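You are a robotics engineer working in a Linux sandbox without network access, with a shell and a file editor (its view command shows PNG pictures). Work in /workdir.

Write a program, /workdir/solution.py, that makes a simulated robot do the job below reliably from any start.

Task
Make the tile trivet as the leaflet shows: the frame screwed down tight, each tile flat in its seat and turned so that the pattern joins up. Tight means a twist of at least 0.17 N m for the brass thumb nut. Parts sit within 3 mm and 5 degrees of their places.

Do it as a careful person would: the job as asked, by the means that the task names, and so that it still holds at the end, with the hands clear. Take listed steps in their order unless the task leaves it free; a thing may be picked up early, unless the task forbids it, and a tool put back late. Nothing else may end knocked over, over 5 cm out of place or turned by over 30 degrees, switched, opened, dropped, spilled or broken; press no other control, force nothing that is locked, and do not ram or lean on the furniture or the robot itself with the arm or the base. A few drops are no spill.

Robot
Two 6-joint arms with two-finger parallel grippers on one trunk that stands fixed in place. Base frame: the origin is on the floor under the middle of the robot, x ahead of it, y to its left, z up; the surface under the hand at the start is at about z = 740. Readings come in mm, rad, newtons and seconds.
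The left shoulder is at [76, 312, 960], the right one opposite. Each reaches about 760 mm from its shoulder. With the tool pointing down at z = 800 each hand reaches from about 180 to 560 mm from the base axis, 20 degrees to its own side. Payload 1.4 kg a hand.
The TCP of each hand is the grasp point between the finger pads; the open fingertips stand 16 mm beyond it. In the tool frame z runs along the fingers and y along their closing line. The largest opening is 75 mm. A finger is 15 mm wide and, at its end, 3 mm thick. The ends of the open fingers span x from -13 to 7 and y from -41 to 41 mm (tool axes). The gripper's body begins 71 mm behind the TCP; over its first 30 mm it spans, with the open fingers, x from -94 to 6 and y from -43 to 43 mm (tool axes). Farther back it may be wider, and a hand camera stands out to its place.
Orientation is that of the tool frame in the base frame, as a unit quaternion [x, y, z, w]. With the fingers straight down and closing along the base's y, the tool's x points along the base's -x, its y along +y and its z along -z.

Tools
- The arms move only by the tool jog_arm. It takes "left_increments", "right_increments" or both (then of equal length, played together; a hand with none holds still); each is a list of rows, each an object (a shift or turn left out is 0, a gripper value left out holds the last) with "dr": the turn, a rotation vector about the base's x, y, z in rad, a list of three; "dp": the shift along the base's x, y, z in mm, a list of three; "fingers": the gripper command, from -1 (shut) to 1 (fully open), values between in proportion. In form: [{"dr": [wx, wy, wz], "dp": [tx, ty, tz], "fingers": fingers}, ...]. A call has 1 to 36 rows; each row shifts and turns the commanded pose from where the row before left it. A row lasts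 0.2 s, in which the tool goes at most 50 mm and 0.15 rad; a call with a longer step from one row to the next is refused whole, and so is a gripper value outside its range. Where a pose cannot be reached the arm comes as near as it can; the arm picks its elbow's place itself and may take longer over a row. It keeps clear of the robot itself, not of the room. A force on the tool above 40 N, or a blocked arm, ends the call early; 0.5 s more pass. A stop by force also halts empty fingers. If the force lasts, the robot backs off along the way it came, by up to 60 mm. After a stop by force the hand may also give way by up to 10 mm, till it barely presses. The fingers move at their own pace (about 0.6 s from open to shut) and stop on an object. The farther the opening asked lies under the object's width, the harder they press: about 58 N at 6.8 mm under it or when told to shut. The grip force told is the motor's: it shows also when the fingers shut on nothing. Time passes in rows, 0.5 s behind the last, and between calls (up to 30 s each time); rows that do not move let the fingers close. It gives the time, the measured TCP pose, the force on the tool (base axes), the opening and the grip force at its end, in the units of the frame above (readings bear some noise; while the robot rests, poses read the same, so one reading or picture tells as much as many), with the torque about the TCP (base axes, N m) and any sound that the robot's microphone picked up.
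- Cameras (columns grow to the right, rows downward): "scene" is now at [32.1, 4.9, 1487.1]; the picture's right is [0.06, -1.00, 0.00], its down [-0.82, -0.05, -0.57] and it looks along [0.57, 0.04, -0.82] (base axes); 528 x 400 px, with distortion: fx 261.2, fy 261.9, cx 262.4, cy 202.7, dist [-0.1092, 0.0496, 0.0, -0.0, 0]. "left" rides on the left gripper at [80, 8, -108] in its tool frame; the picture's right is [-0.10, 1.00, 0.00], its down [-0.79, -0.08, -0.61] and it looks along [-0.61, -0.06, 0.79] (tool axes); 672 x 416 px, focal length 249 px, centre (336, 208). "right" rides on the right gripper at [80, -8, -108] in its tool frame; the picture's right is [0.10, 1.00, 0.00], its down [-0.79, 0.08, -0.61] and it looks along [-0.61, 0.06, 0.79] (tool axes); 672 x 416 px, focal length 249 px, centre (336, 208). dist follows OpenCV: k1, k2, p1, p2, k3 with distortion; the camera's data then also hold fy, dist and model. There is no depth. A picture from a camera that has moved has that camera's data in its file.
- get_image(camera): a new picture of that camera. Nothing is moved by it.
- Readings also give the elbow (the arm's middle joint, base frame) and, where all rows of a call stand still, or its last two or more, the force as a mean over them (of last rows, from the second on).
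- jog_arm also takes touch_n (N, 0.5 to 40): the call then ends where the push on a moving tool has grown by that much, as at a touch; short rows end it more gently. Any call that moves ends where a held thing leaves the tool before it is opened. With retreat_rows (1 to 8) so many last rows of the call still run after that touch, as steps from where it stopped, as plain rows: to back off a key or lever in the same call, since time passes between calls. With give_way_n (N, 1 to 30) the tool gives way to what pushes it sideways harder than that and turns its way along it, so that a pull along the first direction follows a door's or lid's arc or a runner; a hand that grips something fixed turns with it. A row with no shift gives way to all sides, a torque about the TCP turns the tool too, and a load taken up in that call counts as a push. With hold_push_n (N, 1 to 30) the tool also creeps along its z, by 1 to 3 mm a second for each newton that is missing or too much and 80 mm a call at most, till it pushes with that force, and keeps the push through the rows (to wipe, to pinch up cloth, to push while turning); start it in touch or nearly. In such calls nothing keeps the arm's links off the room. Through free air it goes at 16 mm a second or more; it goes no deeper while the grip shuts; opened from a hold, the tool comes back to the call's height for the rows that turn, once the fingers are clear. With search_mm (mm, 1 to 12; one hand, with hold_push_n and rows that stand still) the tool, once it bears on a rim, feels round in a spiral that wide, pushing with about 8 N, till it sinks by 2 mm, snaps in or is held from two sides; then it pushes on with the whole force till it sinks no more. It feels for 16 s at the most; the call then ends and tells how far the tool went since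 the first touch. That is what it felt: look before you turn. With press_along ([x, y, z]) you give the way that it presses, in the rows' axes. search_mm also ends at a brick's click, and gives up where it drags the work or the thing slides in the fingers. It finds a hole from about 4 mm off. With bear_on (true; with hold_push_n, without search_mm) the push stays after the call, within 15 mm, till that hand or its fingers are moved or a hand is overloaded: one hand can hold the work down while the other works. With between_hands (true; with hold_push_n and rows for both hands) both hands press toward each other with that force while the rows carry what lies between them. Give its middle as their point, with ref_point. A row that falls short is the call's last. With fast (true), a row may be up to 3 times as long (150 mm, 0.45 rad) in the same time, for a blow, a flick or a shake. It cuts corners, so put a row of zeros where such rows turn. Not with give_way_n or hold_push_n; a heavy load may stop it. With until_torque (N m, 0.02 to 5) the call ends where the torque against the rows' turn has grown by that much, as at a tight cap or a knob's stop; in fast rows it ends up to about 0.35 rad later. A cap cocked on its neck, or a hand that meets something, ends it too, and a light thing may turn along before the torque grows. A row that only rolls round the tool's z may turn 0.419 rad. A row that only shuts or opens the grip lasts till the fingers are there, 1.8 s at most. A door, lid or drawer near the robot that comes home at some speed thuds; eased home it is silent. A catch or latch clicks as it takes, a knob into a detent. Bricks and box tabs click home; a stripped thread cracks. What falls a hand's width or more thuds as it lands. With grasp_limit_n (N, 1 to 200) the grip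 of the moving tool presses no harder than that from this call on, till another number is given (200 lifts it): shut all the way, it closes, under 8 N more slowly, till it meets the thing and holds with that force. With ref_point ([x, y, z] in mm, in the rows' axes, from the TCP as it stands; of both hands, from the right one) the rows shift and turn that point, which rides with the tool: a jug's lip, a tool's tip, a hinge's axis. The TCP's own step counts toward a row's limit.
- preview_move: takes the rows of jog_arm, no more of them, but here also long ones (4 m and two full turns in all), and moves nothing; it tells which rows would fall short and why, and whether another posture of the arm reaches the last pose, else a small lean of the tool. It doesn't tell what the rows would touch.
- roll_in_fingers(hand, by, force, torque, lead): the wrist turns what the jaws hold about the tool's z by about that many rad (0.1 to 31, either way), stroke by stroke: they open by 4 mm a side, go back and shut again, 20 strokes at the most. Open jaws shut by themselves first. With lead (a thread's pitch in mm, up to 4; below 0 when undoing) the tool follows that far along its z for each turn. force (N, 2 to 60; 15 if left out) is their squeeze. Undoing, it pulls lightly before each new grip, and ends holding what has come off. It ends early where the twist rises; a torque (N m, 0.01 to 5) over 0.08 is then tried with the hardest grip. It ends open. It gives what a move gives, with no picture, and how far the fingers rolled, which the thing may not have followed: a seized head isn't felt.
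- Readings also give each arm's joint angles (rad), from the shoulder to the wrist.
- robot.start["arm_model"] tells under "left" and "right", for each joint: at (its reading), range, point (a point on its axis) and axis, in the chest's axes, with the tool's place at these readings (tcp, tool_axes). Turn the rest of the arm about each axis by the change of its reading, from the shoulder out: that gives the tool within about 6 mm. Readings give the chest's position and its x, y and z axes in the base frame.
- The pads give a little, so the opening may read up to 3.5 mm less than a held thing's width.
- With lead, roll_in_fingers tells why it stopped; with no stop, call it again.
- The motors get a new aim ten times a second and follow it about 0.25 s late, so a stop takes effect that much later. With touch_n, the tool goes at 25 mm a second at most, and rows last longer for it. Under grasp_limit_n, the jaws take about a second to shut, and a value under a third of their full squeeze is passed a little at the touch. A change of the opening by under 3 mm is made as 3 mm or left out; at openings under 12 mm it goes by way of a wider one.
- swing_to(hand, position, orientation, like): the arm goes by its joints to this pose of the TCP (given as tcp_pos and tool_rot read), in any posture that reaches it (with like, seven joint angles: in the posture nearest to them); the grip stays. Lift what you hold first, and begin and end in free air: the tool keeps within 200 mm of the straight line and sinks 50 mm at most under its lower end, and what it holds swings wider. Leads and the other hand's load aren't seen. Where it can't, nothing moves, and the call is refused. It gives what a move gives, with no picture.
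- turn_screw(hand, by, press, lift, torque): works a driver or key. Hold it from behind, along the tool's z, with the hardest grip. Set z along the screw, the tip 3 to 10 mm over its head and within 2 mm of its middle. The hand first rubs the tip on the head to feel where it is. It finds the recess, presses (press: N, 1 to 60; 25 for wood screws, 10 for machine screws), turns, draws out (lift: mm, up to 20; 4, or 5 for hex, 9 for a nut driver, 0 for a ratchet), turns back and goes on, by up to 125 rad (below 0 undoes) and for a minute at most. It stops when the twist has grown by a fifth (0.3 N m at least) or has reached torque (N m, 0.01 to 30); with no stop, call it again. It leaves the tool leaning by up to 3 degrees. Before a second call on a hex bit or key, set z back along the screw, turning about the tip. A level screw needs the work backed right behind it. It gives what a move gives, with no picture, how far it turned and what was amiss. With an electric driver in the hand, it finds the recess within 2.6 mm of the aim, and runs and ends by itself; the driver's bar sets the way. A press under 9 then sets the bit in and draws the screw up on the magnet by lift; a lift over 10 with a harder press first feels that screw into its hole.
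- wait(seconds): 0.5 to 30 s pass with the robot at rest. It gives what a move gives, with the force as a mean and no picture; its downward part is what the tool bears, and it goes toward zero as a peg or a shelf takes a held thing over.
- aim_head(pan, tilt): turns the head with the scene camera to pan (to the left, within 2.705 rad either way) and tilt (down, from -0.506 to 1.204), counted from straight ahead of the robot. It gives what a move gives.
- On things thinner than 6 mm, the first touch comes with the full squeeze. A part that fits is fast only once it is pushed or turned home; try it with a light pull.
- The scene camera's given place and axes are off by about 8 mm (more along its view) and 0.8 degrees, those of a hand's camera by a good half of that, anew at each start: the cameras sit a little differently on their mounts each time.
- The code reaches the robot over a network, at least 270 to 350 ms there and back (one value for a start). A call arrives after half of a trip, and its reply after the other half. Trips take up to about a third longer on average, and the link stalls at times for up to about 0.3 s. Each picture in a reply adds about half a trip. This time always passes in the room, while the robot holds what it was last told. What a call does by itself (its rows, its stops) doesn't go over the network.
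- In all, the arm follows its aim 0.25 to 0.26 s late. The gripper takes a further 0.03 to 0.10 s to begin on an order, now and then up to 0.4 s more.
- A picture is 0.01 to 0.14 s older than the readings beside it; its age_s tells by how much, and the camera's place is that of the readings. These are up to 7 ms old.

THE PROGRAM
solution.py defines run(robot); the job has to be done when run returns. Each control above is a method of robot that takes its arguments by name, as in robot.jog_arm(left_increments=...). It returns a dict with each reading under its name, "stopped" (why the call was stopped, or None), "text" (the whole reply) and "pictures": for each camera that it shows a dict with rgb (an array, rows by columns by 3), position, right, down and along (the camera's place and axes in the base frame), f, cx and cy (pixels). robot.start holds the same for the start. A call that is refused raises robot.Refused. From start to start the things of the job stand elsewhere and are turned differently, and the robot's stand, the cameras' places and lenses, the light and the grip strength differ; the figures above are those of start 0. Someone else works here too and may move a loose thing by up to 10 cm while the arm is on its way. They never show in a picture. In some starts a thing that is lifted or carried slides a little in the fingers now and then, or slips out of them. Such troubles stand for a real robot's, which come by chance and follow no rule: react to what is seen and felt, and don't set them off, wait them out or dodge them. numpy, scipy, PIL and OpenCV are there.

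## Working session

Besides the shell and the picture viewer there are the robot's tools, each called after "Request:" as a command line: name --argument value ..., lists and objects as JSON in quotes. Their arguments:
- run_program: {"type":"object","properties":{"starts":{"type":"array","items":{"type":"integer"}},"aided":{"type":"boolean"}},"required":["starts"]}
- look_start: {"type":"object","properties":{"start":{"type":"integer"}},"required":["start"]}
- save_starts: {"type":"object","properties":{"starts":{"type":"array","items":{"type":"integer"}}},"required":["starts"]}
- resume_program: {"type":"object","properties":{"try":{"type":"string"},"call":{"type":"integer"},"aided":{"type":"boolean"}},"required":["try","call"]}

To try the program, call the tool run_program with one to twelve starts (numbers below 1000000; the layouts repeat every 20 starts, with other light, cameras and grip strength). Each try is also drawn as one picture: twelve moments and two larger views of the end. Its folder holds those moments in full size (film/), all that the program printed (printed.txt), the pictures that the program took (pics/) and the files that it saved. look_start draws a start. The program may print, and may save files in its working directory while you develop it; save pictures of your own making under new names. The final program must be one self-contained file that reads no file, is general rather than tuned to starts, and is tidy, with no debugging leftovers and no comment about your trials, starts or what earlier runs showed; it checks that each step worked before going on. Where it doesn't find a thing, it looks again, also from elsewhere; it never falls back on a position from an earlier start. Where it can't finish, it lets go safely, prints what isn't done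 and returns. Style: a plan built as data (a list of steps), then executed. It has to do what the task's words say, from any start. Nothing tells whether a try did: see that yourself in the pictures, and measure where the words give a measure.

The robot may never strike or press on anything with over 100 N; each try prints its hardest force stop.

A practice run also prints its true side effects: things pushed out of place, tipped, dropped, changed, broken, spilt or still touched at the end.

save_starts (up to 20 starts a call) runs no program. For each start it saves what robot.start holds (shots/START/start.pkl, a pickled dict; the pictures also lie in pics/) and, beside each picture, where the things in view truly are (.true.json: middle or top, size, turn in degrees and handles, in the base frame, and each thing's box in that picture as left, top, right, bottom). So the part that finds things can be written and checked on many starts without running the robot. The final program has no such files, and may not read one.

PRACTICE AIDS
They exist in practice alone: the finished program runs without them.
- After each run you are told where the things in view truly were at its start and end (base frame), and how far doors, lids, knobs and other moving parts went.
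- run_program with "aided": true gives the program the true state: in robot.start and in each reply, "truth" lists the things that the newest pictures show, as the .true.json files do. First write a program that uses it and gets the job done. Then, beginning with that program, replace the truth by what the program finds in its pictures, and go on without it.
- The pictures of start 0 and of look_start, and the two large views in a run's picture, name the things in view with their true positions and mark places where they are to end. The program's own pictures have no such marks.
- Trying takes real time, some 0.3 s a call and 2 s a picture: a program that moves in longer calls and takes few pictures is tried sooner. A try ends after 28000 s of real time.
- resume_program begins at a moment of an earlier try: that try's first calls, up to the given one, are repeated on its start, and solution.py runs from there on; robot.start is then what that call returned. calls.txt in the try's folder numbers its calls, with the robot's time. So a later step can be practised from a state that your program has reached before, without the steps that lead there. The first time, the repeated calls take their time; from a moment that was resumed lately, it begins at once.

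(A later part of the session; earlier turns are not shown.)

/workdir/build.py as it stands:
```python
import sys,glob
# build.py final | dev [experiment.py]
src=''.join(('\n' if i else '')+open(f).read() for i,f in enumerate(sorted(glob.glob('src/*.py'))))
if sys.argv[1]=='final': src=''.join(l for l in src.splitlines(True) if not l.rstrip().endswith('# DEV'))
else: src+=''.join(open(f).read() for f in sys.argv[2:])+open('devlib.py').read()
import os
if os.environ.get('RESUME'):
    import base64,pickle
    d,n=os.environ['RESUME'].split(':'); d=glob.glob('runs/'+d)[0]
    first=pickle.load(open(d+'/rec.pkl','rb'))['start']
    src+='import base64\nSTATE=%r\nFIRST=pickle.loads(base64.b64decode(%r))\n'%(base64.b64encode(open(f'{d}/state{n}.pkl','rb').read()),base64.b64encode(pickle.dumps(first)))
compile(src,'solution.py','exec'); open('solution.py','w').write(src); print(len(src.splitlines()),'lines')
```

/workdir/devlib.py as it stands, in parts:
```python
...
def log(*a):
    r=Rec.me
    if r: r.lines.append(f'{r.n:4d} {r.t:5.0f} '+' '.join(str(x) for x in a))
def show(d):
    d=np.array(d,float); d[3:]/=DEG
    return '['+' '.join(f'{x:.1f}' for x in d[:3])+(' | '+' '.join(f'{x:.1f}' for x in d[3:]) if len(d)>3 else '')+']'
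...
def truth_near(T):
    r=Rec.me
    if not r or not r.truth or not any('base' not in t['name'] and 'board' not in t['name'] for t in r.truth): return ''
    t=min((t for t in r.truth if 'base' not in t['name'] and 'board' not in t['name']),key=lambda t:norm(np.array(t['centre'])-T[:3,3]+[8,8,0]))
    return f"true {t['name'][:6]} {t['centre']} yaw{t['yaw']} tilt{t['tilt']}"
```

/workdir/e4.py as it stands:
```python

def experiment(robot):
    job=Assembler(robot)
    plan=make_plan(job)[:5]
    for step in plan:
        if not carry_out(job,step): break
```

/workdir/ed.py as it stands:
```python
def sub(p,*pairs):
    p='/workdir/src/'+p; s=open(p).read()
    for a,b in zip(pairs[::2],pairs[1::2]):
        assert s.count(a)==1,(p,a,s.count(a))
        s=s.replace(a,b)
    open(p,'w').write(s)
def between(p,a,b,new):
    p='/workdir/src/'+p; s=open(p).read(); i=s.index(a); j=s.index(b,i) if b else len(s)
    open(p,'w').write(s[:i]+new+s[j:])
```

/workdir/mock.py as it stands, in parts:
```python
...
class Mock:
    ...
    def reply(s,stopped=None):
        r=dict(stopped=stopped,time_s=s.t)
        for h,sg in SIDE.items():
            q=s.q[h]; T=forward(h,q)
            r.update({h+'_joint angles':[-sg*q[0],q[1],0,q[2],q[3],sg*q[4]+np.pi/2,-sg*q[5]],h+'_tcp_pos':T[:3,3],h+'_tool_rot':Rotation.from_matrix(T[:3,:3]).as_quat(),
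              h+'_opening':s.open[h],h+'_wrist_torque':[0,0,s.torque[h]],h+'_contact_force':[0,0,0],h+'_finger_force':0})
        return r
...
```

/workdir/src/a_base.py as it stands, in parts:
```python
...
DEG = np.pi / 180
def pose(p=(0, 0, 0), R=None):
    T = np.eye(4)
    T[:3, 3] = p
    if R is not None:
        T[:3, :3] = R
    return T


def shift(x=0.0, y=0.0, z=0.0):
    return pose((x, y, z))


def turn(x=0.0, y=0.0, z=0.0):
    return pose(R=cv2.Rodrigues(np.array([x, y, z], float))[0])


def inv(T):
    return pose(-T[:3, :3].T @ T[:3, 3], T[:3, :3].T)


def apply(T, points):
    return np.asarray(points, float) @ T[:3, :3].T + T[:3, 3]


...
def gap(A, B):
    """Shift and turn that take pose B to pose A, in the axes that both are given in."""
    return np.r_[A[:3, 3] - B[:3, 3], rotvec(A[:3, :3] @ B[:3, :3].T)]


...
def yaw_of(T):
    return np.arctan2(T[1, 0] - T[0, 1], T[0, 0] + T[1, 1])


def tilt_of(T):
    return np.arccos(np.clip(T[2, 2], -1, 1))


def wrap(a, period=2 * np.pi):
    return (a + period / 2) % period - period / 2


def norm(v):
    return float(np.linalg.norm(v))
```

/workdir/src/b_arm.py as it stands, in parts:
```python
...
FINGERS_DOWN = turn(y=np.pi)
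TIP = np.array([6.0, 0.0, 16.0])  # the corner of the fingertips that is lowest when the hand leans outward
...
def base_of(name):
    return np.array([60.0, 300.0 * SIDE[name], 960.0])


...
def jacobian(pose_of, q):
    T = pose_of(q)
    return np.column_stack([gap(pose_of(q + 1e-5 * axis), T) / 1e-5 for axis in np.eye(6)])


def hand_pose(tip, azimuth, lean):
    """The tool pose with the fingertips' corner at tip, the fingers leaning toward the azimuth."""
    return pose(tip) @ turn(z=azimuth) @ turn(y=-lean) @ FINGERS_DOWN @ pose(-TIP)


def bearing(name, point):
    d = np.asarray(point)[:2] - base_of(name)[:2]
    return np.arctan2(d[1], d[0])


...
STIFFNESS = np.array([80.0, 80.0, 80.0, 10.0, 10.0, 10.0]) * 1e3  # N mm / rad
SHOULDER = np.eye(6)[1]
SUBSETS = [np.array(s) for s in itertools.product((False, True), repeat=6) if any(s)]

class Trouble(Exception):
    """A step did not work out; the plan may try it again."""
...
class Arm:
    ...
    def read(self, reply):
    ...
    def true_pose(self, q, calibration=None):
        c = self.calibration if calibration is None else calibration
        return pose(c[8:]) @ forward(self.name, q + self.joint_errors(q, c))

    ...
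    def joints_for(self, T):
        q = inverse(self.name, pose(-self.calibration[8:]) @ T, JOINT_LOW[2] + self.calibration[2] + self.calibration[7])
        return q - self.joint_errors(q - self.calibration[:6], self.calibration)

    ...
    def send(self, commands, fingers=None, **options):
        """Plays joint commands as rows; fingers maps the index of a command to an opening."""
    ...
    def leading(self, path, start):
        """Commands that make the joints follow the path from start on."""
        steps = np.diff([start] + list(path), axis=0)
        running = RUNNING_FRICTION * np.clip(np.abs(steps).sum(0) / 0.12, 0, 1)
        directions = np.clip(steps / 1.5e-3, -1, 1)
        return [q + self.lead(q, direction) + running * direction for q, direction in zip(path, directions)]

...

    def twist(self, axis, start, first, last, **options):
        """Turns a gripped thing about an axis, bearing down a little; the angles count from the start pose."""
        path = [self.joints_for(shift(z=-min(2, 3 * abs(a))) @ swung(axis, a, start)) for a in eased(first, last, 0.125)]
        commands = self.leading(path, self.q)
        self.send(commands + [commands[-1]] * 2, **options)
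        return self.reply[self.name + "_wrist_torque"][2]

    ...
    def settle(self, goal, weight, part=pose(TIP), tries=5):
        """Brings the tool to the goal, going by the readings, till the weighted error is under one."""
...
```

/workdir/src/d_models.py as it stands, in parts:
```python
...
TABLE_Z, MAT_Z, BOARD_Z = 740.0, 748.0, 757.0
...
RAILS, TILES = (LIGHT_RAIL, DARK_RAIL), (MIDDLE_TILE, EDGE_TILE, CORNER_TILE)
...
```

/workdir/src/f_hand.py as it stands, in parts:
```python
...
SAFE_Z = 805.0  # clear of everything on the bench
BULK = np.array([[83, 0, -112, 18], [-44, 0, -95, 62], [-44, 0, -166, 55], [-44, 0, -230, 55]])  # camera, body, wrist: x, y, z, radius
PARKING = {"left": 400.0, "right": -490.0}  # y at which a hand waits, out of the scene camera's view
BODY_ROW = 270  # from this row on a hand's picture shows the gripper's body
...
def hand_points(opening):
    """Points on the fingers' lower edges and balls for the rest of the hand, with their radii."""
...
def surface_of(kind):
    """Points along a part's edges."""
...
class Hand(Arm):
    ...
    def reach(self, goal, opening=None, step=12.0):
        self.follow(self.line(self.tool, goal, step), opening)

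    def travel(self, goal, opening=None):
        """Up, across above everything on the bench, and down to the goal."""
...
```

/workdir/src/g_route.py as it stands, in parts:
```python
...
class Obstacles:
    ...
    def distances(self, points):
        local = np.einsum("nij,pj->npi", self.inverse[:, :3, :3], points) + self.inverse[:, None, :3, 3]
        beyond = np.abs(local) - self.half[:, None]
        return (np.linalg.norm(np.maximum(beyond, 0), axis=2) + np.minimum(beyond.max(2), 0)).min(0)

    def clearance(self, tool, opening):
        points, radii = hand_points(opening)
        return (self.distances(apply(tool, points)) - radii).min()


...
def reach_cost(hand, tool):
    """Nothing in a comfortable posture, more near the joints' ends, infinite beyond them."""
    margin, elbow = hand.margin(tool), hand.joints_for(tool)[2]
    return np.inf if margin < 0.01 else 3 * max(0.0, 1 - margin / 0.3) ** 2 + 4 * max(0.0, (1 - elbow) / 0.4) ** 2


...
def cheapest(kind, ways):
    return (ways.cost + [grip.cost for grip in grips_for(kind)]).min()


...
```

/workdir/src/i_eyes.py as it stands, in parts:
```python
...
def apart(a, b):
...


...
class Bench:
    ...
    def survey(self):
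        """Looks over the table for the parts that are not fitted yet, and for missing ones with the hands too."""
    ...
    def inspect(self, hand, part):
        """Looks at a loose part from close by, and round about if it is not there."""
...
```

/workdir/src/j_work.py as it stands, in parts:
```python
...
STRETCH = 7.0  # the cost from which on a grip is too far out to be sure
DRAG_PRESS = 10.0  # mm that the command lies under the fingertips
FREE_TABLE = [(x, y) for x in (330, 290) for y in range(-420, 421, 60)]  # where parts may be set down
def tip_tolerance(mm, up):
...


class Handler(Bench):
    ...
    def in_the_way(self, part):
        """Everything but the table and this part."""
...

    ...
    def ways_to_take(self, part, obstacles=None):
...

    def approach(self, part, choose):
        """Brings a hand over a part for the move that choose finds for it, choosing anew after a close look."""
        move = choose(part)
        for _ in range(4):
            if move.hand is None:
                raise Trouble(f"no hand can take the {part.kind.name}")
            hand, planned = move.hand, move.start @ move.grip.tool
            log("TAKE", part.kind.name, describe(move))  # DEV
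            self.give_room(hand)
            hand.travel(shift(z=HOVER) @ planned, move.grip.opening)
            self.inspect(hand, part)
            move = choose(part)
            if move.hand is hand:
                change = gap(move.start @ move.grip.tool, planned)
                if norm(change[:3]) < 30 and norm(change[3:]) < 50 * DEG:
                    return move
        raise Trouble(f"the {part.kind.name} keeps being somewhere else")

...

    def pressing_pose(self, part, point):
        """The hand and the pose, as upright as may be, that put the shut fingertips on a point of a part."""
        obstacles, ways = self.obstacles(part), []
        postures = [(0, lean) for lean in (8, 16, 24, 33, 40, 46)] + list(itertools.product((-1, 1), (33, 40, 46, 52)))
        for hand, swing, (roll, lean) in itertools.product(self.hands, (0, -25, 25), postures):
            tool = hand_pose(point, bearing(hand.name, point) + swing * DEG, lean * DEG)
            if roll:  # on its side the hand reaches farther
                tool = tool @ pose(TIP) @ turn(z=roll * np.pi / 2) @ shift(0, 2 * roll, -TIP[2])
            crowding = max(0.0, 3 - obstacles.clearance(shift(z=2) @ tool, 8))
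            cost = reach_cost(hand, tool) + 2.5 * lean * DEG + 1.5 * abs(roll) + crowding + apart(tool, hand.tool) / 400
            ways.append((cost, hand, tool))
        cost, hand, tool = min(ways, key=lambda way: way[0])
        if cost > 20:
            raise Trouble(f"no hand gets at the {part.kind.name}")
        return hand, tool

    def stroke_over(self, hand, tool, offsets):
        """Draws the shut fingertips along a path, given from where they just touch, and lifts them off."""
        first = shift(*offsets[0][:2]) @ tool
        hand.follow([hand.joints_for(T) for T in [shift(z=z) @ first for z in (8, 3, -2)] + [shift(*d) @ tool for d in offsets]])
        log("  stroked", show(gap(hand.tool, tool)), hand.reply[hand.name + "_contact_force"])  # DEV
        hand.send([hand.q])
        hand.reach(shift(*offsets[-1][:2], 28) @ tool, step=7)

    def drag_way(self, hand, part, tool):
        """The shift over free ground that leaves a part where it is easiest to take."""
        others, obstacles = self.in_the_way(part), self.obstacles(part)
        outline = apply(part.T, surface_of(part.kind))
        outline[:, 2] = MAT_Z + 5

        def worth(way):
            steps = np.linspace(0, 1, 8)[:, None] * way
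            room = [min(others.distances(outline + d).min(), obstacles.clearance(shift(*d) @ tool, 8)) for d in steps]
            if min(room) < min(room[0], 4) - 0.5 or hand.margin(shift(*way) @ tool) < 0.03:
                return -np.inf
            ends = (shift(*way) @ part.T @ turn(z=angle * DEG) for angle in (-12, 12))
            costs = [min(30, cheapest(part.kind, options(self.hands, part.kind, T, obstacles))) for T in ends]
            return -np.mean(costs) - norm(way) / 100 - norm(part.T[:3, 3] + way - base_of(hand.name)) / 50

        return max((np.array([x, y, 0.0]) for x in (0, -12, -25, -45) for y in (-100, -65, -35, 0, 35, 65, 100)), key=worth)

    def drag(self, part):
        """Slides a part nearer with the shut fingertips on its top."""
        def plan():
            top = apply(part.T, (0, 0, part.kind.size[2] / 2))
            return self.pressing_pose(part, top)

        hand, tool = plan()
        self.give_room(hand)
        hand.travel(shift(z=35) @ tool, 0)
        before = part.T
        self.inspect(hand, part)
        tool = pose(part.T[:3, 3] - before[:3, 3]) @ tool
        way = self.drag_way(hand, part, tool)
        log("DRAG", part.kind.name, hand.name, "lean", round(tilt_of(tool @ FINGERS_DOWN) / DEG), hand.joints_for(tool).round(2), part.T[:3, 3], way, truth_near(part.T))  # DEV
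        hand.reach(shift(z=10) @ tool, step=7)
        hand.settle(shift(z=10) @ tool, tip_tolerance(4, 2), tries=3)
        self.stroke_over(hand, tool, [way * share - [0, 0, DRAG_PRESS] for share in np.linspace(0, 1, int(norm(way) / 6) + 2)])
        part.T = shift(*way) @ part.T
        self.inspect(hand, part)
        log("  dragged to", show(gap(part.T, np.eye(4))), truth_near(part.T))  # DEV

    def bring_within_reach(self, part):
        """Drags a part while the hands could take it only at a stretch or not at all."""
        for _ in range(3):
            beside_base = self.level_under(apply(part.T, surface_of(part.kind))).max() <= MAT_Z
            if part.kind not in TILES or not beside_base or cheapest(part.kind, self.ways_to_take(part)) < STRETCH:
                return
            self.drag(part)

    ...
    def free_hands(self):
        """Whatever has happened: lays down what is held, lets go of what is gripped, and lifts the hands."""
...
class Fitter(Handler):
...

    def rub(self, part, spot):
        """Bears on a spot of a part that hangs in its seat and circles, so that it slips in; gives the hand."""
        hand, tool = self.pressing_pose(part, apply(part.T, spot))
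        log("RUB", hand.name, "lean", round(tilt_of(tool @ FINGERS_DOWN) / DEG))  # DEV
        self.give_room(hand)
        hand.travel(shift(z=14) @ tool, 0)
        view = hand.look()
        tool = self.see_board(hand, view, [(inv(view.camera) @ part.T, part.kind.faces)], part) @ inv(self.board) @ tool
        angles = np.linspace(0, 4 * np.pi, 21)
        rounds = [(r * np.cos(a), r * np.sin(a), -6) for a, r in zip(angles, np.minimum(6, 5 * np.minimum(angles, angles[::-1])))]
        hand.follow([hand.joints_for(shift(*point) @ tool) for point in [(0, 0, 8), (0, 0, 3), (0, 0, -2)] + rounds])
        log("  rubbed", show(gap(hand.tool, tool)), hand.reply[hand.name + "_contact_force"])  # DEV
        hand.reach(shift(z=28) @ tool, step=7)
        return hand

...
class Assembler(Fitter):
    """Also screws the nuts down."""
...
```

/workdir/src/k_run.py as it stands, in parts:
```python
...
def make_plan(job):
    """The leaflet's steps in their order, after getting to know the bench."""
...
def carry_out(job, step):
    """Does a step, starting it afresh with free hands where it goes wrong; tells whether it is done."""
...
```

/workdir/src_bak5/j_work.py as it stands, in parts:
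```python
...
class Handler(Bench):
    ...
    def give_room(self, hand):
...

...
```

```bash
cd /workdir && export OMP_NUM_THREADS=1 OPENBLAS_NUM_THREADS=1 && cat > t9.py <<'E'
exec(open('/workdir/ed.py').read())
sub('b_arm.py','''    def twist(self, axis''','''    def scrape(self, tools, press):
        """Runs the fingertips along tool poses, bearing down with so many newtons and pulling along the way."""
        path = [self.joints_for(T) for T in tools]
        commands, ahead = [], np.diff([apply(T, TIP) for T in tools[:1] + tools], axis=0)
        for q, command, way in zip(path, self.leading(path, self.q), ahead):
            force = press * (SLIDING * way / max(norm(way), 1) - [0, 0, 1])
            commands.append(command + force @ jacobian(lambda j: self.true_pose(j) @ pose(TIP), q)[:3] / STIFFNESS)
        self.send([(self.q + commands[0]) / 2, commands[0]] + commands + [commands[-1], path[-1]])

    def twist(self, axis''',
'SHOULDER = np.eye(6)[1]\n','SLIDING = 0.5  # the pull that it takes to slide a thing, over the press on it\nSHOULDER = np.eye(6)[1]\n')
between('j_work.py','    def stroke_over(','    def drag_way(','''    def stroke_over(self, hand, tool, offsets, press):
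        """Draws the shut fingertips along a level path, given from where they just touch, and lifts them off."""
        tools = [shift(*d[:2]) @ tool for d in offsets]
        hand.reach(shift(z=-1) @ tools[0], step=5)
        hand.scrape(tools, press)
        log("  stroked", show(gap(hand.tool @ pose(TIP), tool @ pose(TIP))), hand.reply[hand.name + "_contact_force"])  # DEV
        hand.reach(shift(z=28) @ tools[-1], step=7)

''')
sub('j_work.py','[way * share - [0, 0, DRAG_PRESS] for share in np.linspace(0, 1, int(norm(way) / 6) + 2)])','np.linspace(0 * way, way, int(norm(way) / 6) + 2), DRAG_PRESS)',
'DRAG_PRESS = 10.0  # mm that the command lies under the fingertips','DRAG_PRESS = 6.0  # N')
E
python3 t9.py; cat > e5.py <<'E'

def experiment(robot):
    global DRAG_PRESS
    job=Assembler(robot)
    for step in make_plan(job)[:3]: carry_out(job,step)
    job.survey()
    h=job.hands[0]
    part=max((p for p in job.parts if p.kind in TILES),key=lambda p:norm(p.T[:3,3]-base_of('left')))
    for k,(press,roll,lean) in enumerate([(3,-1,52),(5,-1,52),(8,-1,52),(3,0,46),(5,0,46),(8,0,46),(3,-1,46),(5,-1,46),(8,-1,46),(12,-1,46)]):
        DRAG_PRESS=press
        def pp(part,point):
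            tool=hand_pose(point,bearing('left',point),lean*DEG)
            if roll: tool=tool@pose(TIP)@turn(z=roll*np.pi/2)@shift(0,2*roll,-TIP[2])
            return h,tool
        job.pressing_pose=pp
        job.drag_way=lambda *a: np.array([-15.,15,0]) if k<3 else np.array([0,22.*(-1)**(k+1),0])
        log('TRY',press,roll,lean)
        try: job.drag(part)
        except Trouble as t: log('TROUBLE',t); job.free_hands()
E
python3 build.py dev e5.py
```

```text
2332 lines
```

Request:
run_program --starts '[7,9]' --aided true

```text
start 7: the program ran to its end; ended at 242 s after 111 calls; force stops 0; side effects: none; picture: runs/027_start7/film.png
truly, at the start (base frame, mm): light frame rail middle [533.0, -243.0, 760.0], turned 0.0 degrees; light frame rail middle [533.0, -355.0, 760.0], turned 0.0 degrees; dark frame rail middle [533.0, -299.0, 760.0], turned 0.0 degrees; dark frame rail middle [533.0, -411.0, 760.0], turned 0.0 degrees; middle tile middle [439.0, 128.0, 754.0], turned -114.0 degrees; edge tile middle [320.0, 252.0, 746.0], turned 97.0 degrees; edge tile middle [527.0, 220.0, 754.0], turned -179.0 degrees; edge tile middle [582.0, 111.0, 754.0], turned 56.0 degrees; edge tile middle [695.0, 178.0, 754.0], turned -35.0 degrees; corner tile middle [469.0, 364.0, 754.0], turned -82.0 degrees; corner tile middle [444.0, 221.0, 754.0], turned -79.0 degrees; corner tile middle [702.0, 36.0, 754.0], turned -71.0 degrees; corner tile middle [708.0, 278.0, 754.0], turned -121.0 degrees; brass thumb nut middle [349.0, -340.0, 748.0], turned 8.0 degrees; brass thumb nut middle [289.0, -382.0, 748.0], turned 109.0 degrees; brass thumb nut middle [595.0, -461.0, 756.0], turned -37.0 degrees
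truly, at the end (base frame, mm): light frame rail middle [533.0, -243.0, 760.0], turned 0.0 degrees; light frame rail middle [533.0, -355.0, 760.0], turned 0.0 degrees; dark frame rail middle [533.0, -299.0, 760.0], turned 0.0 degrees; dark frame rail middle [533.0, -411.0, 760.0], turned 0.0 degrees; middle tile middle [439.0, 128.0, 754.0], turned -114.0 degrees; edge tile middle [320.0, 252.0, 746.0], turned 97.0 degrees; edge tile middle [527.0, 220.0, 754.0], turned -179.0 degrees; edge tile middle [582.0, 111.0, 754.0], turned 56.0 degrees; edge tile middle [695.0, 178.0, 754.0], turned -35.0 degrees; corner tile middle [444.0, 221.0, 754.0], turned -79.0 degrees; corner tile middle [705.0, 66.0, 754.0], turned -72.0 degrees; brass thumb nut middle [349.0, -340.0, 748.0], turned 8.0 degrees; brass thumb nut middle [289.0, -382.0, 748.0], turned 109.0 degrees; brass thumb nut middle [595.0, -461.0, 756.0], turned -37.0 degrees; brass thumb nut middle [692.0, -405.0, 756.0], turned 29.0 degrees; tile trivet leaflet middle [845.0, -32.0, 873.0], turned -89.0 degrees
calls 111 time 241.8 cpu 17

start 9: the program ran to its end; ended at 243 s after 115 calls; force stops 1, the hardest at 40 N; side effects: none; picture: runs/027_start9/film.png
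truly, at the start (base frame, mm): light frame rail middle [533.0, -243.0, 760.0], turned 0.0 degrees; light frame rail middle [533.0, -355.0, 760.0], turned 0.0 degrees; dark frame rail middle [533.0, -299.0, 760.0], turned 0.0 degrees; dark frame rail middle [533.0, -411.0, 760.0], turned 0.0 degrees; middle tile middle [448.0, 108.0, 754.0], turned -86.0 degrees; edge tile middle [499.0, 380.0, 752.0], turned -23.0 degrees; edge tile middle [444.0, 271.0, 754.0], turned -80.0 degrees; edge tile middle [522.0, 137.0, 754.0], turned -64.0 degrees; edge tile middle [698.0, 14.0, 754.0], turned 152.0 degrees; corner tile middle [335.0, 245.0, 746.0], turned -39.0 degrees; corner tile middle [525.0, 264.0, 754.0], turned 117.0 degrees; corner tile middle [686.0, 137.0, 754.0], turned -79.0 degrees; corner tile middle [670.0, 356.0, 754.0], turned -99.0 degrees; brass thumb nut middle [339.0, -570.0, 748.0], turned 86.0 degrees; brass thumb nut middle [334.0, -424.0, 748.0], turned -38.0 degrees; brass thumb nut middle [668.0, -371.0, 756.0], turned -77.0 degrees
truly, at the end (base frame, mm): light frame rail middle [533.0, -243.0, 760.0], turned 0.0 degrees; light frame rail middle [533.0, -355.0, 760.0], turned 0.0 degrees; dark frame rail middle [533.0, -299.0, 760.0], turned 0.0 degrees; dark frame rail middle [533.0, -411.0, 760.0], turned 0.0 degrees; middle tile middle [448.0, 108.0, 754.0], turned -86.0 degrees; edge tile middle [444.0, 271.0, 754.0], turned -80.0 degrees; edge tile middle [522.0, 137.0, 754.0], turned -64.0 degrees; edge tile middle [694.0, 27.0, 754.0], turned 152.0 degrees; corner tile middle [335.0, 245.0, 746.0], turned -39.0 degrees; corner tile middle [525.0, 264.0, 754.0], turned 117.0 degrees; corner tile middle [686.0, 137.0, 754.0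], turned -79.0 degrees; brass thumb nut middle [339.0, -570.0, 748.0], turned 86.0 degrees; brass thumb nut middle [334.0, -424.0, 748.0], turned -38.0 degrees; brass thumb nut middle [668.0, -371.0, 756.0], turned -77.0 degrees; brass thumb nut middle [660.0, -519.0, 756.0], turned -71.0 degrees; grey work board middle [573.0, -75.0, 747.0], turned -90.0 degrees
calls 115 time 242.0 cpu 17
```

```bash
cd /workdir; for s in 7 9; do echo == $s; grep -v "miss\|  at \|tip off\|found\|cal \|CHECK\|calib\|board" runs/027_start$s/log.txt | cut -c1-200 | head -52; done
```

```text
== 7
  24    44 TRY 3 -1 52
  26    64 DRAG corner tile left lean 52 [-0.3  1.4  0.8  0.1 -0.1 -1.5] [711.4  30.3 751.4] [-15.  15.   0.] true corner [702.0, 36.0, 754.0] yaw-71.0 tilt0
  30    73   stroked [-14.5 16.1 0.5 | 0.2 0.2 0.1] [-0.7, -0.5, 0.2]
  32    76   dragged to [710.4 31.2 751.4 | 0.5 -0.6 -72.0] true corner [701.0, 37.0, 754.0] yaw-71.0 tilt0
  32    76 TRY 5 -1 52
  34    80 DRAG corner tile left lean 52 [-0.3  1.4  0.9  0.1 -0.  -1.5] [710.8  31.4 751.2] [-15.  15.   0.] true corner [701.0, 37.0, 754.0] yaw-71.0 tilt0
  39    90   stroked [-14.7 15.4 0.6 | 0.1 0.1 0.0] [2.1, -0.9, 0.3]
  41    93   dragged to [710.1 30.7 751.3 | 0.5 -0.6 -71.8] true corner [701.0, 37.0, 754.0] yaw-71.0 tilt0
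  41    93 TRY 8 -1 52
  43    97 DRAG corner tile left lean 52 [-0.3  1.4  0.9  0.1 -0.  -1.5] [709.9  31.4 751.2] [-15.  15.   0.] true corner [701.0, 37.0, 754.0] yaw-71.0 tilt0
  47   107   stroked [-14.8 18.0 0.4 | 0.4 0.1 0.1] [-0.4, 0.6, 1.0]
  49   110   dragged to [708.3 32.5 751.5 | 0.5 -0.6 -71.9] true corner [699.0, 39.0, 754.0] yaw-71.0 tilt0
  49   110 TRY 3 0 46
  51   117 DRAG corner tile left lean 46 [-0.4  1.4  0.4  0.5  0.  -0. ] [717.8  27.9 762.8] [ 0. 22.  0.] true corner [699.0, 39.0, 754.0] yaw-71.0 tilt0
  53   123 STOPPED stopped in row 7 (left hand): the arm was blocked (hand on something outside); the commanded pose is now the measured one
  53   123 TROUBLE the left arm was stopped in row 7 (left hand): the arm was blocked (hand on something outside); the commanded pose is now the measured one
  59   134 TRY 5 0 46
  61   136 DRAG corner tile left lean 46 [-0.4  1.5  0.4  0.5  0.  -0. ] [715.2  29.2 752. ] [  0. -22.   0.] true corner [701.0, 38.0, 754.0] yaw-71.0 tilt0
  63   143 STOPPED stopped in row 6 (left hand): the arm was blocked (hand on something outside); the commanded pose is now the measured one
  63   143 TROUBLE the left arm was stopped in row 6 (left hand): the arm was blocked (hand on something outside); the commanded pose is now the measured one
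  69   153 TRY 8 0 46
  71   156 DRAG corner tile left lean 46 [-0.4  1.5  0.4  0.5  0.  -0. ] [710.3  30.7 746.2] [ 0. 22.  0.] true corner [701.0, 38.0, 754.0] yaw-71.0 tilt0
  77   170   stroked [-20.4 35.9 -12.6 | 1.3 0.7 1.0] [1.7, -0.3, -0.8]
  79   173   dragged to [719.1 25.5 759.3 | 0.5 -1.2 -71.7] true corner [702.0, 37.0, 754.0] yaw-71.0 tilt0
  79   173 TRY 3 -1 46
  81   180 DRAG corner tile left lean 46 [-0.3  1.5  0.4  0.5 -0.  -1.5] [717.   31.4 751.6] [  0. -22.   0.] true corner [702.0, 37.0, 754.0] yaw-71.0 tilt0
  84   188   stroked [-15.5 -21.2 -6.8 | 0.5 1.6 -0.6] [-1.7, 0.4, 0.1]
  86   190   dragged to [719.3 20.7 763.2 | 1.1 -2.1 -71.7] true corner [699.0, 28.0, 754.0] yaw-71.0 tilt0
  86   190 TRY 5 -1 46
  88   194 DRAG corner tile left lean 46 [-0.3  1.5  0.4  0.5 -0.  -1.5] [712.5  20.8 751.6] [ 0. 22.  0.] true corner [699.0, 28.0, 754.0] yaw-71.0 tilt0
  93   206   stroked [3.1 27.0 5.2 | 0.0 -0.5 0.8] [-5.9, 2.8, 0.3]
  95   208   dragged to [711.5 35.2 750.7 | 0.3 -0.8 -71.7] true corner [702.0, 41.0, 754.0] yaw-71.0 tilt0
  95   208 TRY 8 -1 46
  97   212 DRAG corner tile left lean 46 [-0.3  1.5  0.6  0.4 -0.  -1.5] [712.2  34.4 751.1] [  0. -22.   0.] true corner [702.0, 41.0, 754.0] yaw-71.0 tilt0
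 101   222   stroked [-8.3 -35.8 -3.2 | -1.1 -0.3 -1.7] [3.5, -1.2, -0.2]
 103   225   dragged to [715.8 34.3 751.4 | 0.6 -0.3 -74.5] true corner [700.0, 40.0, 754.0] yaw-74.0 tilt0
 103   225 TRY 12 -1 46
 105   229 DRAG corner tile left lean 46 [-0.3  1.5  0.5  0.4 -0.  -1.5] [712.6  32.4 751.8] [ 0. 22.  0.] true corner [700.0, 40.0, 754.0] yaw-74.0 tilt0
 109   239   stroked [0.9 22.5 0.5 | 0.2 0.2 -0.1] [0.1, -0.2, 0.3]
 111   242   dragged to [713.7 59.8 752.5 | 0.4 -0.8 -72.9] true corner [705.0, 66.0, 754.0] yaw-72.0 tilt0
 111   242 cpu 17
== 9
  24    45 TRY 3 -1 52
  26    66 DRAG edge tile left lean 52 [-0.3  1.3  1.  -0.  -0.1 -1.6] [707.1  12.9 752.7] [-15.  15.   0.] true edge t [698.0, 14.0, 754.0] yaw152.0 tilt0
  30    75   stroked [-16.2 14.6 -0.1 | 0.3 0.6 0.1] [0.3, 0.6, 0.6]
  32    78   dragged to [706.1 14.4 753.5 | -0.2 -0.3 -118.1] true edge t [697.0, 14.0, 754.0] yaw152.0 tilt0
  32    78 TRY 5 -1 52
  34    81 DRAG edge tile left lean 52 [-0.3  1.3  1.  -0.  -0.1 -1.6] [705.   12.2 753.4] [-15.  15.   0.] true edge t [697.0, 14.0, 754.0] yaw152.0 tilt0
  39    91   stroked [-17.6 16.0 -0.7 | 0.4 0.9 -0.1] [-1.6, -0.3, 0.6]
  41    94   dragged to [704.1 14.4 753.3 | -0.1 -0.3 -118.2] true edge t [695.0, 16.0, 754.0] yaw152.0 tilt0
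  41    94 TRY 8 -1 52
  43    98 DRAG edge tile left lean 52 [-0.3  1.3  1.  -0.1 -0.1 -1.6] [703.4  13.6 753. ] [-15.  15.   0.] true edge t [695.0, 16.0, 754.0] yaw152.0 tilt0
  48   109   stroked [-16.9 19.2 -0.1 | 0.7 1.2 0.1] [-0.9, 1.0, 0.7]
  50   112   dragged to [702.7 13.6 753.1 | -0.1 -0.2 -118.3] true edge t [694.0, 16.0, 754.0] yaw151.0 tilt0
  50   112 TRY 3 0 46
  52   118 DRAG edge tile left lean 46 [-0.4  1.5  0.4  0.5 -0.  -0.1] [702.1  14.2 749.2] [ 0. 22.  0.] true edge t [694.0, 16.0, 754.0] yaw151.0 tilt0
  58   130   stroked [-6.1 32.4 -8.2 | 1.5 1.5 0.9] [2.5, -0.7, -1.1]
  60   133   dragged to [702.9 11.0 751.7 | 0.1 -0.2 -118.1] true edge t [694.0, 14.0, 754.0] yaw153.0 tilt0
  60   133 TRY 5 0 46
  62   137 DRAG edge tile left lean 46 [-0.4  1.5  0.4  0.5 -0.  -0.1] [703.8  12.9 750.8] [  0. -22.   0.] true edge t [694.0, 14.0, 754.0] yaw153.0 tilt0
  68   150   stroked [-21.6 -22.9 1.2 | -1.3 -0.4 -0.9] [-2.7, 1.0, 1.2]
  70   152   dragged to [701.6 1.5 754.0 | 0.3 -0.3 -117.1] true edge t [691.0, 2.0, 754.0] yaw152.0 tilt0
  70   152 TRY 8 0 46
  72   156 DRAG edge tile left lean 46 [-0.4  1.5  0.4  0.5 -0.  -0.1] [699.9   1.1 751.5] [ 0. 22.  0.] true edge t [691.0, 2.0, 754.0] yaw152.0 tilt0
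  78   168 STOPPED stopped in row 8 (left hand): the force on the tool passed its limit at 40 N (the readings are from after the stop); the commanded pose is now the measured one
  78   168 TROUBLE the left arm was stopped in row 8 (left hand): the force on the tool passed its limit at 40 N (the readings are from after the stop); the commanded pose is now the measured one
  84   178 TRY 3 -1 46
  86   184 DRAG edge tile left lean 46 [-0.4  1.3  0.8  0.2 -0.1 -1.6] [699.9   3.1 752.5] [  0. -22.   0.] true edge t [690.0, 2.0, 754.0] yaw152.0 tilt0
  89   191   stroked [-2.0 -25.4 -0.5 | -0.2 0.2 -0.6] [-0.4, 0.3, -0.2]
  91   194   dragged to [701.5 -3.5 752.0 | -0.4 -0.0 -117.3] true edge t [692.0, -4.0, 754.0] yaw152.0 tilt0
  91   194 TRY 5 -1 46
  93   198 DRAG edge tile left lean 46 [-0.4  1.4  0.7  0.2 -0.1 -1.6] [701.4  -3.9 752.1] [ 0. 22.  0.] true edge t [692.0, -4.0, 754.0] yaw152.0 tilt0
  98   209   stroked [-0.6 24.1 -0.2 | 0.3 0.5 0.4] [-0.3, 1.1, 1.4]
 100   211   dragged to [700.2 12.5 752.8 | -0.3 0.0 -117.7] true edge t [692.0, 14.0, 754.0] yaw152.0 tilt0
 100   211 TRY 8 -1 46
 102   215 DRAG edge tile left lean 46 [-0.3  1.3  0.8  0.2 -0.1 -1.6] [700.7  12.2 752.1] [  0. -22.   0.] true edge t [692.0, 14.0, 754.0] yaw152.0 tilt0
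 106   224   stroked [-4.0 -32.0 0.1 | -0.6 -0.3 -1.5] [4.1, -1.8, 0.2]
 108   227   dragged to [700.6 3.0 752.6 | -0.3 0.1 -118.2] true edge t [692.0, 2.0, 754.0] yaw151.0 tilt0
 108   227 TRY 12 -1 46
 110   230 DRAG edge tile left lean 46 [-0.4  1.4  0.8  0.2 -0.1 -1.6] [700.3   1.1 752.1] [ 0. 22.  0.] true edge t [692.0, 2.0, 754.0] yaw151.0 tilt0
 113   239   stroked [1.2 31.9 0.2 | 1.0 0.5 1.4] [-0.4, 0.4, 1.0]
 115   242   dragged to [701.9 25.2 752.5 | -0.3 0.1 -117.4] true edge t [694.0, 27.0, 754.0] yaw152.0 tilt0
 115   242 cpu 17
```

```bash
cd /workdir && export OMP_NUM_THREADS=1 OPENBLAS_NUM_THREADS=1 && cat > t9.py <<'E'
exec(open('/workdir/ed.py').read())
sub('f_hand.py','''BULK = np.array([[83, 0, -112, 18], [-44, 0, -95, 62], [-44, 0, -166, 55], [-44, 0, -230, 55]])  # camera, body, wrist: x, y, z, radius
''','''BULK = np.array([[83, 0, -112, 18], [-44, 0, -120, 58], [-44, 0, -166, 55], [-44, 0, -230, 55]]  # camera, body, wrist: x, y, z, radius
                + [[x, y, -79, 12] for x in range(-86, 0, 14) for y in (-35, 35)])  # the body's front edges
''')
between('j_work.py','    def pressing_pose(','    def bring_within_reach(','''    def plan_push(self, part):
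        """The hand, its first pose and the way for pushing a tile by its side, slantwise toward that hand."""
        others, obstacles, ways = self.in_the_way(part), self.obstacles(part), []
        outline = apply(part.T, surface_of(part.kind))
        outline[:, 2] = MAT_Z + 5
        for hand, side, depth, lean in itertools.product(self.hands, (-1, 1), (7, 12, 17), (33, 40, 44, 47, 50)):
            toward = bearing(hand.name, part.T[:, 3])
            frame = pose(part.T[:3, 3]) @ turn(z=toward)
            along, across, _ = apply(inv(frame), outline).T
            half = (-side * across[along > depth - 10]).max()
            tip = apply(frame, (depth + 3, -side * (half + 10), -0.5))
            rolled = pose(TIP) @ turn(z=-side * np.pi / 2) @ pose(-TIP)  # on its side the hand reaches farther
            tool = hand_pose(tip, toward, lean * DEG) @ rolled
            way = frame[:3, :3] @ [-0.35, 0.94 * side, 0] * (10 + PUSH_LENGTH)
            shares = np.linspace(0, 1, 7)[:, None]
            crowding = max(0.0, 3 - min(obstacles.clearance(pose(d) @ tool, 0) for d in shares * way))
            blocked = np.mean([others.distances(outline + d).min() < 2 for d in shares * way])
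            away = -side * wrap(yaw_of(part.T) - toward, np.pi / 2)  # above 0, the side would glance off the finger
            cost = reach_cost(hand, tool) + 2 * crowding + 8 * blocked - depth / 6 + 3 * max(0.0, away)
            ways.append((cost + norm(part.T[:3, 3] + way - base_of(hand.name)) / 20, hand, tool, way))
        cost, hand, tool, way = min(ways, key=lambda way: way[0])
        log("  push cost", round(cost, 1), hand.name, "lean", round(tilt_of(tool @ FINGERS_DOWN) / DEG), hand.joints_for(tool).round(2), way, round(obstacles.clearance(tool, 0), 1))  # DEV
        if not np.isfinite(cost):
            raise Trouble(f"no hand gets at the {part.kind.name}")
        return hand, tool, way

    def push(self, part):
        """Slides a tile nearer with the shut fingertips."""
        hand, tool, way = self.plan_push(part)
        for _ in range(3):
            self.give_room(hand)
            hand.travel(shift(z=35) @ tool, 0)
            self.inspect(hand, part)
            looking, planned = hand, tool
            hand, tool, way = self.plan_push(part)
            if hand is looking and apart(tool, planned) < 25:
                break
        log("PUSH", part.kind.name, show(gap(part.T, np.eye(4))), truth_near(part.T))  # DEV
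        for height, up in (12, 3), (0, 1.5):
            hand.reach(shift(z=height) @ tool, step=6)
            hand.settle(shift(z=height) @ tool, tip_tolerance(3, up), tries=3)
        log("  tip off", show(gap(hand.tool @ pose(TIP), tool @ pose(TIP))))  # DEV
        hand.reach(pose(way) @ tool, step=5)
        log("  pushed", show(gap(hand.tool @ pose(TIP), pose(way) @ tool @ pose(TIP))))  # DEV
        hand.reach(pose(0.9 * way + [0, 0, 35]) @ tool, step=7)
        part.T = pose(0.7 * way) @ part.T
        self.inspect(hand, part)
        log("  pushed to", show(gap(part.T, np.eye(4))), truth_near(part.T))  # DEV

''')
sub('j_work.py','DRAG_PRESS = 6.0  # N','PUSH_LENGTH = 45.0','''"""Drags a part while''','''"""Pushes a tile nearer while''','self.drag(part)','self.push(part)',
'''        for _ in range(3):
            beside_base''','''        for _ in range(4):
            beside_base''',
'    def rub(self, part, spot):','''    def pressing_pose(self, part, point):
        """The hand and the pose, as upright as may be, that put the shut fingertips on a point of a part."""
        obstacles = self.obstacles(part)

        def cost(way):
            hand, tool = way
            crowding = max(0.0, 3 - obstacles.clearance(shift(z=2) @ tool, 8))
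            return reach_cost(hand, tool) + 2.5 * tilt_of(tool @ FINGERS_DOWN) + crowding + apart(tool, hand.tool) / 400

        return min(((hand, hand_pose(point, bearing(hand.name, point) + swing * DEG, lean * DEG))
                    for hand in self.hands for swing in (0, -25, 25) for lean in (8, 16, 24, 33, 40, 46)), key=cost)

    def rub(self, part, spot):''')
E
python3 t9.py; python3 - <<'E'
import os
os.chdir('/workdir')
exec(open('mock.py').read().split("if __name__")[0])
log=print
for n in (1,5,7,9,17,14,15):
    m=Mock(n); job=Assembler(m); job.board=m.board; job.parts=m.B.parts
    for p in job.parts:
        if p.kind in TILES and cheapest(p.kind,job.ways_to_take(p))>STRETCH:
            t0=time.time()
            h,tool,way=job.plan_push(p)
            print(n,p.T[:3,3],'m',round(wrap(yaw_of(p.T)-bearing(h.name,p.T[:,3]),np.pi/2)/DEG),'tip',apply(tool,TIP),'x-axis.way',(tool[:3,0]@way/55).round(1),'low',(apply(tool,hand_points(0)[0])[:,2]-hand_points(0)[1]).min().round(1),round(time.time()-t0,1))
E
```

```text
  push cost 32.8 right lean 47 [0.4 1.4 0.8 0.1 0.  1.6] [  2.3 -55.1   0. ] 4.1
1 [688. -36. 754.] m -32 tip [693.8   1.9 753.5] x-axis.way -0.9 low 752.1 0.5
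  push cost 34.3 left lean 50 [-0.4  1.3  0.9  0.  -0.  -1.6] [ 3.4 55.1  0. ] 4.0
5 [692.  19. 754.] m 41 tip [682.7 -26.4 753.5] x-axis.way -0.9 low 752.0 0.4
  push cost 34.1 left lean 50 [-0.4  1.4  0.8  0.1 -0.  -1.6] [ 1.9 55.1  0. ] 4.0
7 [702.  36. 754.] m 41 tip [707.5  -3.3 753.5] x-axis.way -0.9 low 752.0 0.4
  push cost 36.5 left lean 50 [-0.4  1.4  0.8  0.1 -0.  -1.6] [ 3.6 55.1  0. ] 3.3
9 [698.  14. 754.] m -4 tip [692.1 -23.5 753.5] x-axis.way -0.9 low 752.0 0.5
  push cost 32.0 left lean 50 [-0.4  1.3  0.9  0.  -0.  -1.6] [ 3.8 55.   0. ] 4.0
17 [680.  19. 754.] m 32 tip [684.8 -18.9 753.5] x-axis.way -0.9 low 752.0 0.4
  push cost 32.4 left lean 40 [-0.3  1.2  1.   0.2  0.   1.6] [-34.5 -43.1   0. ] 4.3
14 [670.  99. 754.] m -45 tip [700.7 128.4 753.5] x-axis.way -0.9 low 752.3 0.4
  push cost 29.9 left lean 40 [ 0.3  1.2  1.1  0.2 -0.  -1.6] [-34.4  43.1   0. ] 4.3
15 [667. 499. 754.] m 45 tip [697.7 469.6 753.5] x-axis.way -0.9 low 752.3 0.4
```

```bash
cd /workdir && export OMP_NUM_THREADS=1 OPENBLAS_NUM_THREADS=1 && sed -i 's/turn(z=-side \* np.pi \/ 2) @ pose(-TIP)/turn(z=side * np.pi \/ 2) @ pose(-TIP)/; s/-side \* (half + 10), -0.5))/-side * (half + 10), 0.5))/' src/j_work.py; python3 - <<'E'
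import os
os.chdir('/workdir')
exec(open('mock.py').read().split("if __name__")[0])
log=print
for n in (1,5,7,9,17,14,15):
    m=Mock(n); job=Assembler(m); job.board=m.board; job.parts=m.B.parts
    for p in job.parts:
        if p.kind in TILES and cheapest(p.kind,job.ways_to_take(p))>STRETCH:
            t0=time.time()
            h,tool,way=job.plan_push(p)
            print(n,p.T[:3,3],'m',round(wrap(yaw_of(p.T)-bearing(h.name,p.T[:,3]),np.pi/2)/DEG),'tip',apply(tool,TIP),'x-axis.way',(tool[:3,0]@way/55).round(1),'low',(apply(tool,hand_points(0)[0])[:,2]-hand_points(0)[1]).min().round(1),round(time.time()-t0,1))
E
python3 build.py dev e4.py
```

```text
  push cost 32.5 right lean 50 [ 0.5  1.4  0.8  0.1 -0.1 -1.5] [  2.3 -55.1   0. ] 5.0
1 [688. -36. 754.] m -32 tip [693.8   1.9 754.5] x-axis.way 0.9 low 753.0 0.4
  push cost 34.7 left lean 50 [-0.6  1.4  0.8  0.1  0.1  1.5] [ 3.4 55.1  0. ] 5.0
5 [692.  19. 754.] m 41 tip [690.3 -21.8 754.5] x-axis.way 0.9 low 753.0 0.4
  push cost 35.3 left lean 50 [-0.5  1.4  0.7  0.1  0.1  1.5] [ 1.9 55.1  0. ] 3.0
7 [702.  36. 754.] m 41 tip [701.4  -4.8 754.5] x-axis.way 0.9 low 753.0 0.5
  push cost 36.6 left lean 50 [-0.6  1.4  0.7  0.1  0.1  1.5] [ 3.6 55.1  0. ] 5.0
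9 [698.  14. 754.] m -4 tip [692.1 -23.5 754.5] x-axis.way 0.9 low 753.0 0.5
  push cost 32.5 left lean 50 [-0.6  1.4  0.8  0.1  0.1  1.5] [ 3.8 55.   0. ] 5.0
17 [680.  19. 754.] m 32 tip [684.8 -18.9 754.5] x-axis.way 0.9 low 753.0 0.5
  push cost 32.4 left lean 44 [-0.2  1.2  1.1  0.1 -0.1 -1.4] [-34.5 -43.1   0. ] 5.2
14 [670.  99. 754.] m -45 tip [700.7 128.4 754.5] x-axis.way 0.9 low 753.2 0.5
  push cost 29.9 left lean 44 [0.1 1.2 1.1 0.1 0.1 1.4] [-34.4  43.1   0. ] 5.2
15 [667. 499. 754.] m 45 tip [697.7 469.6 754.5] x-axis.way 0.9 low 753.2 0.4
2319 lines
```

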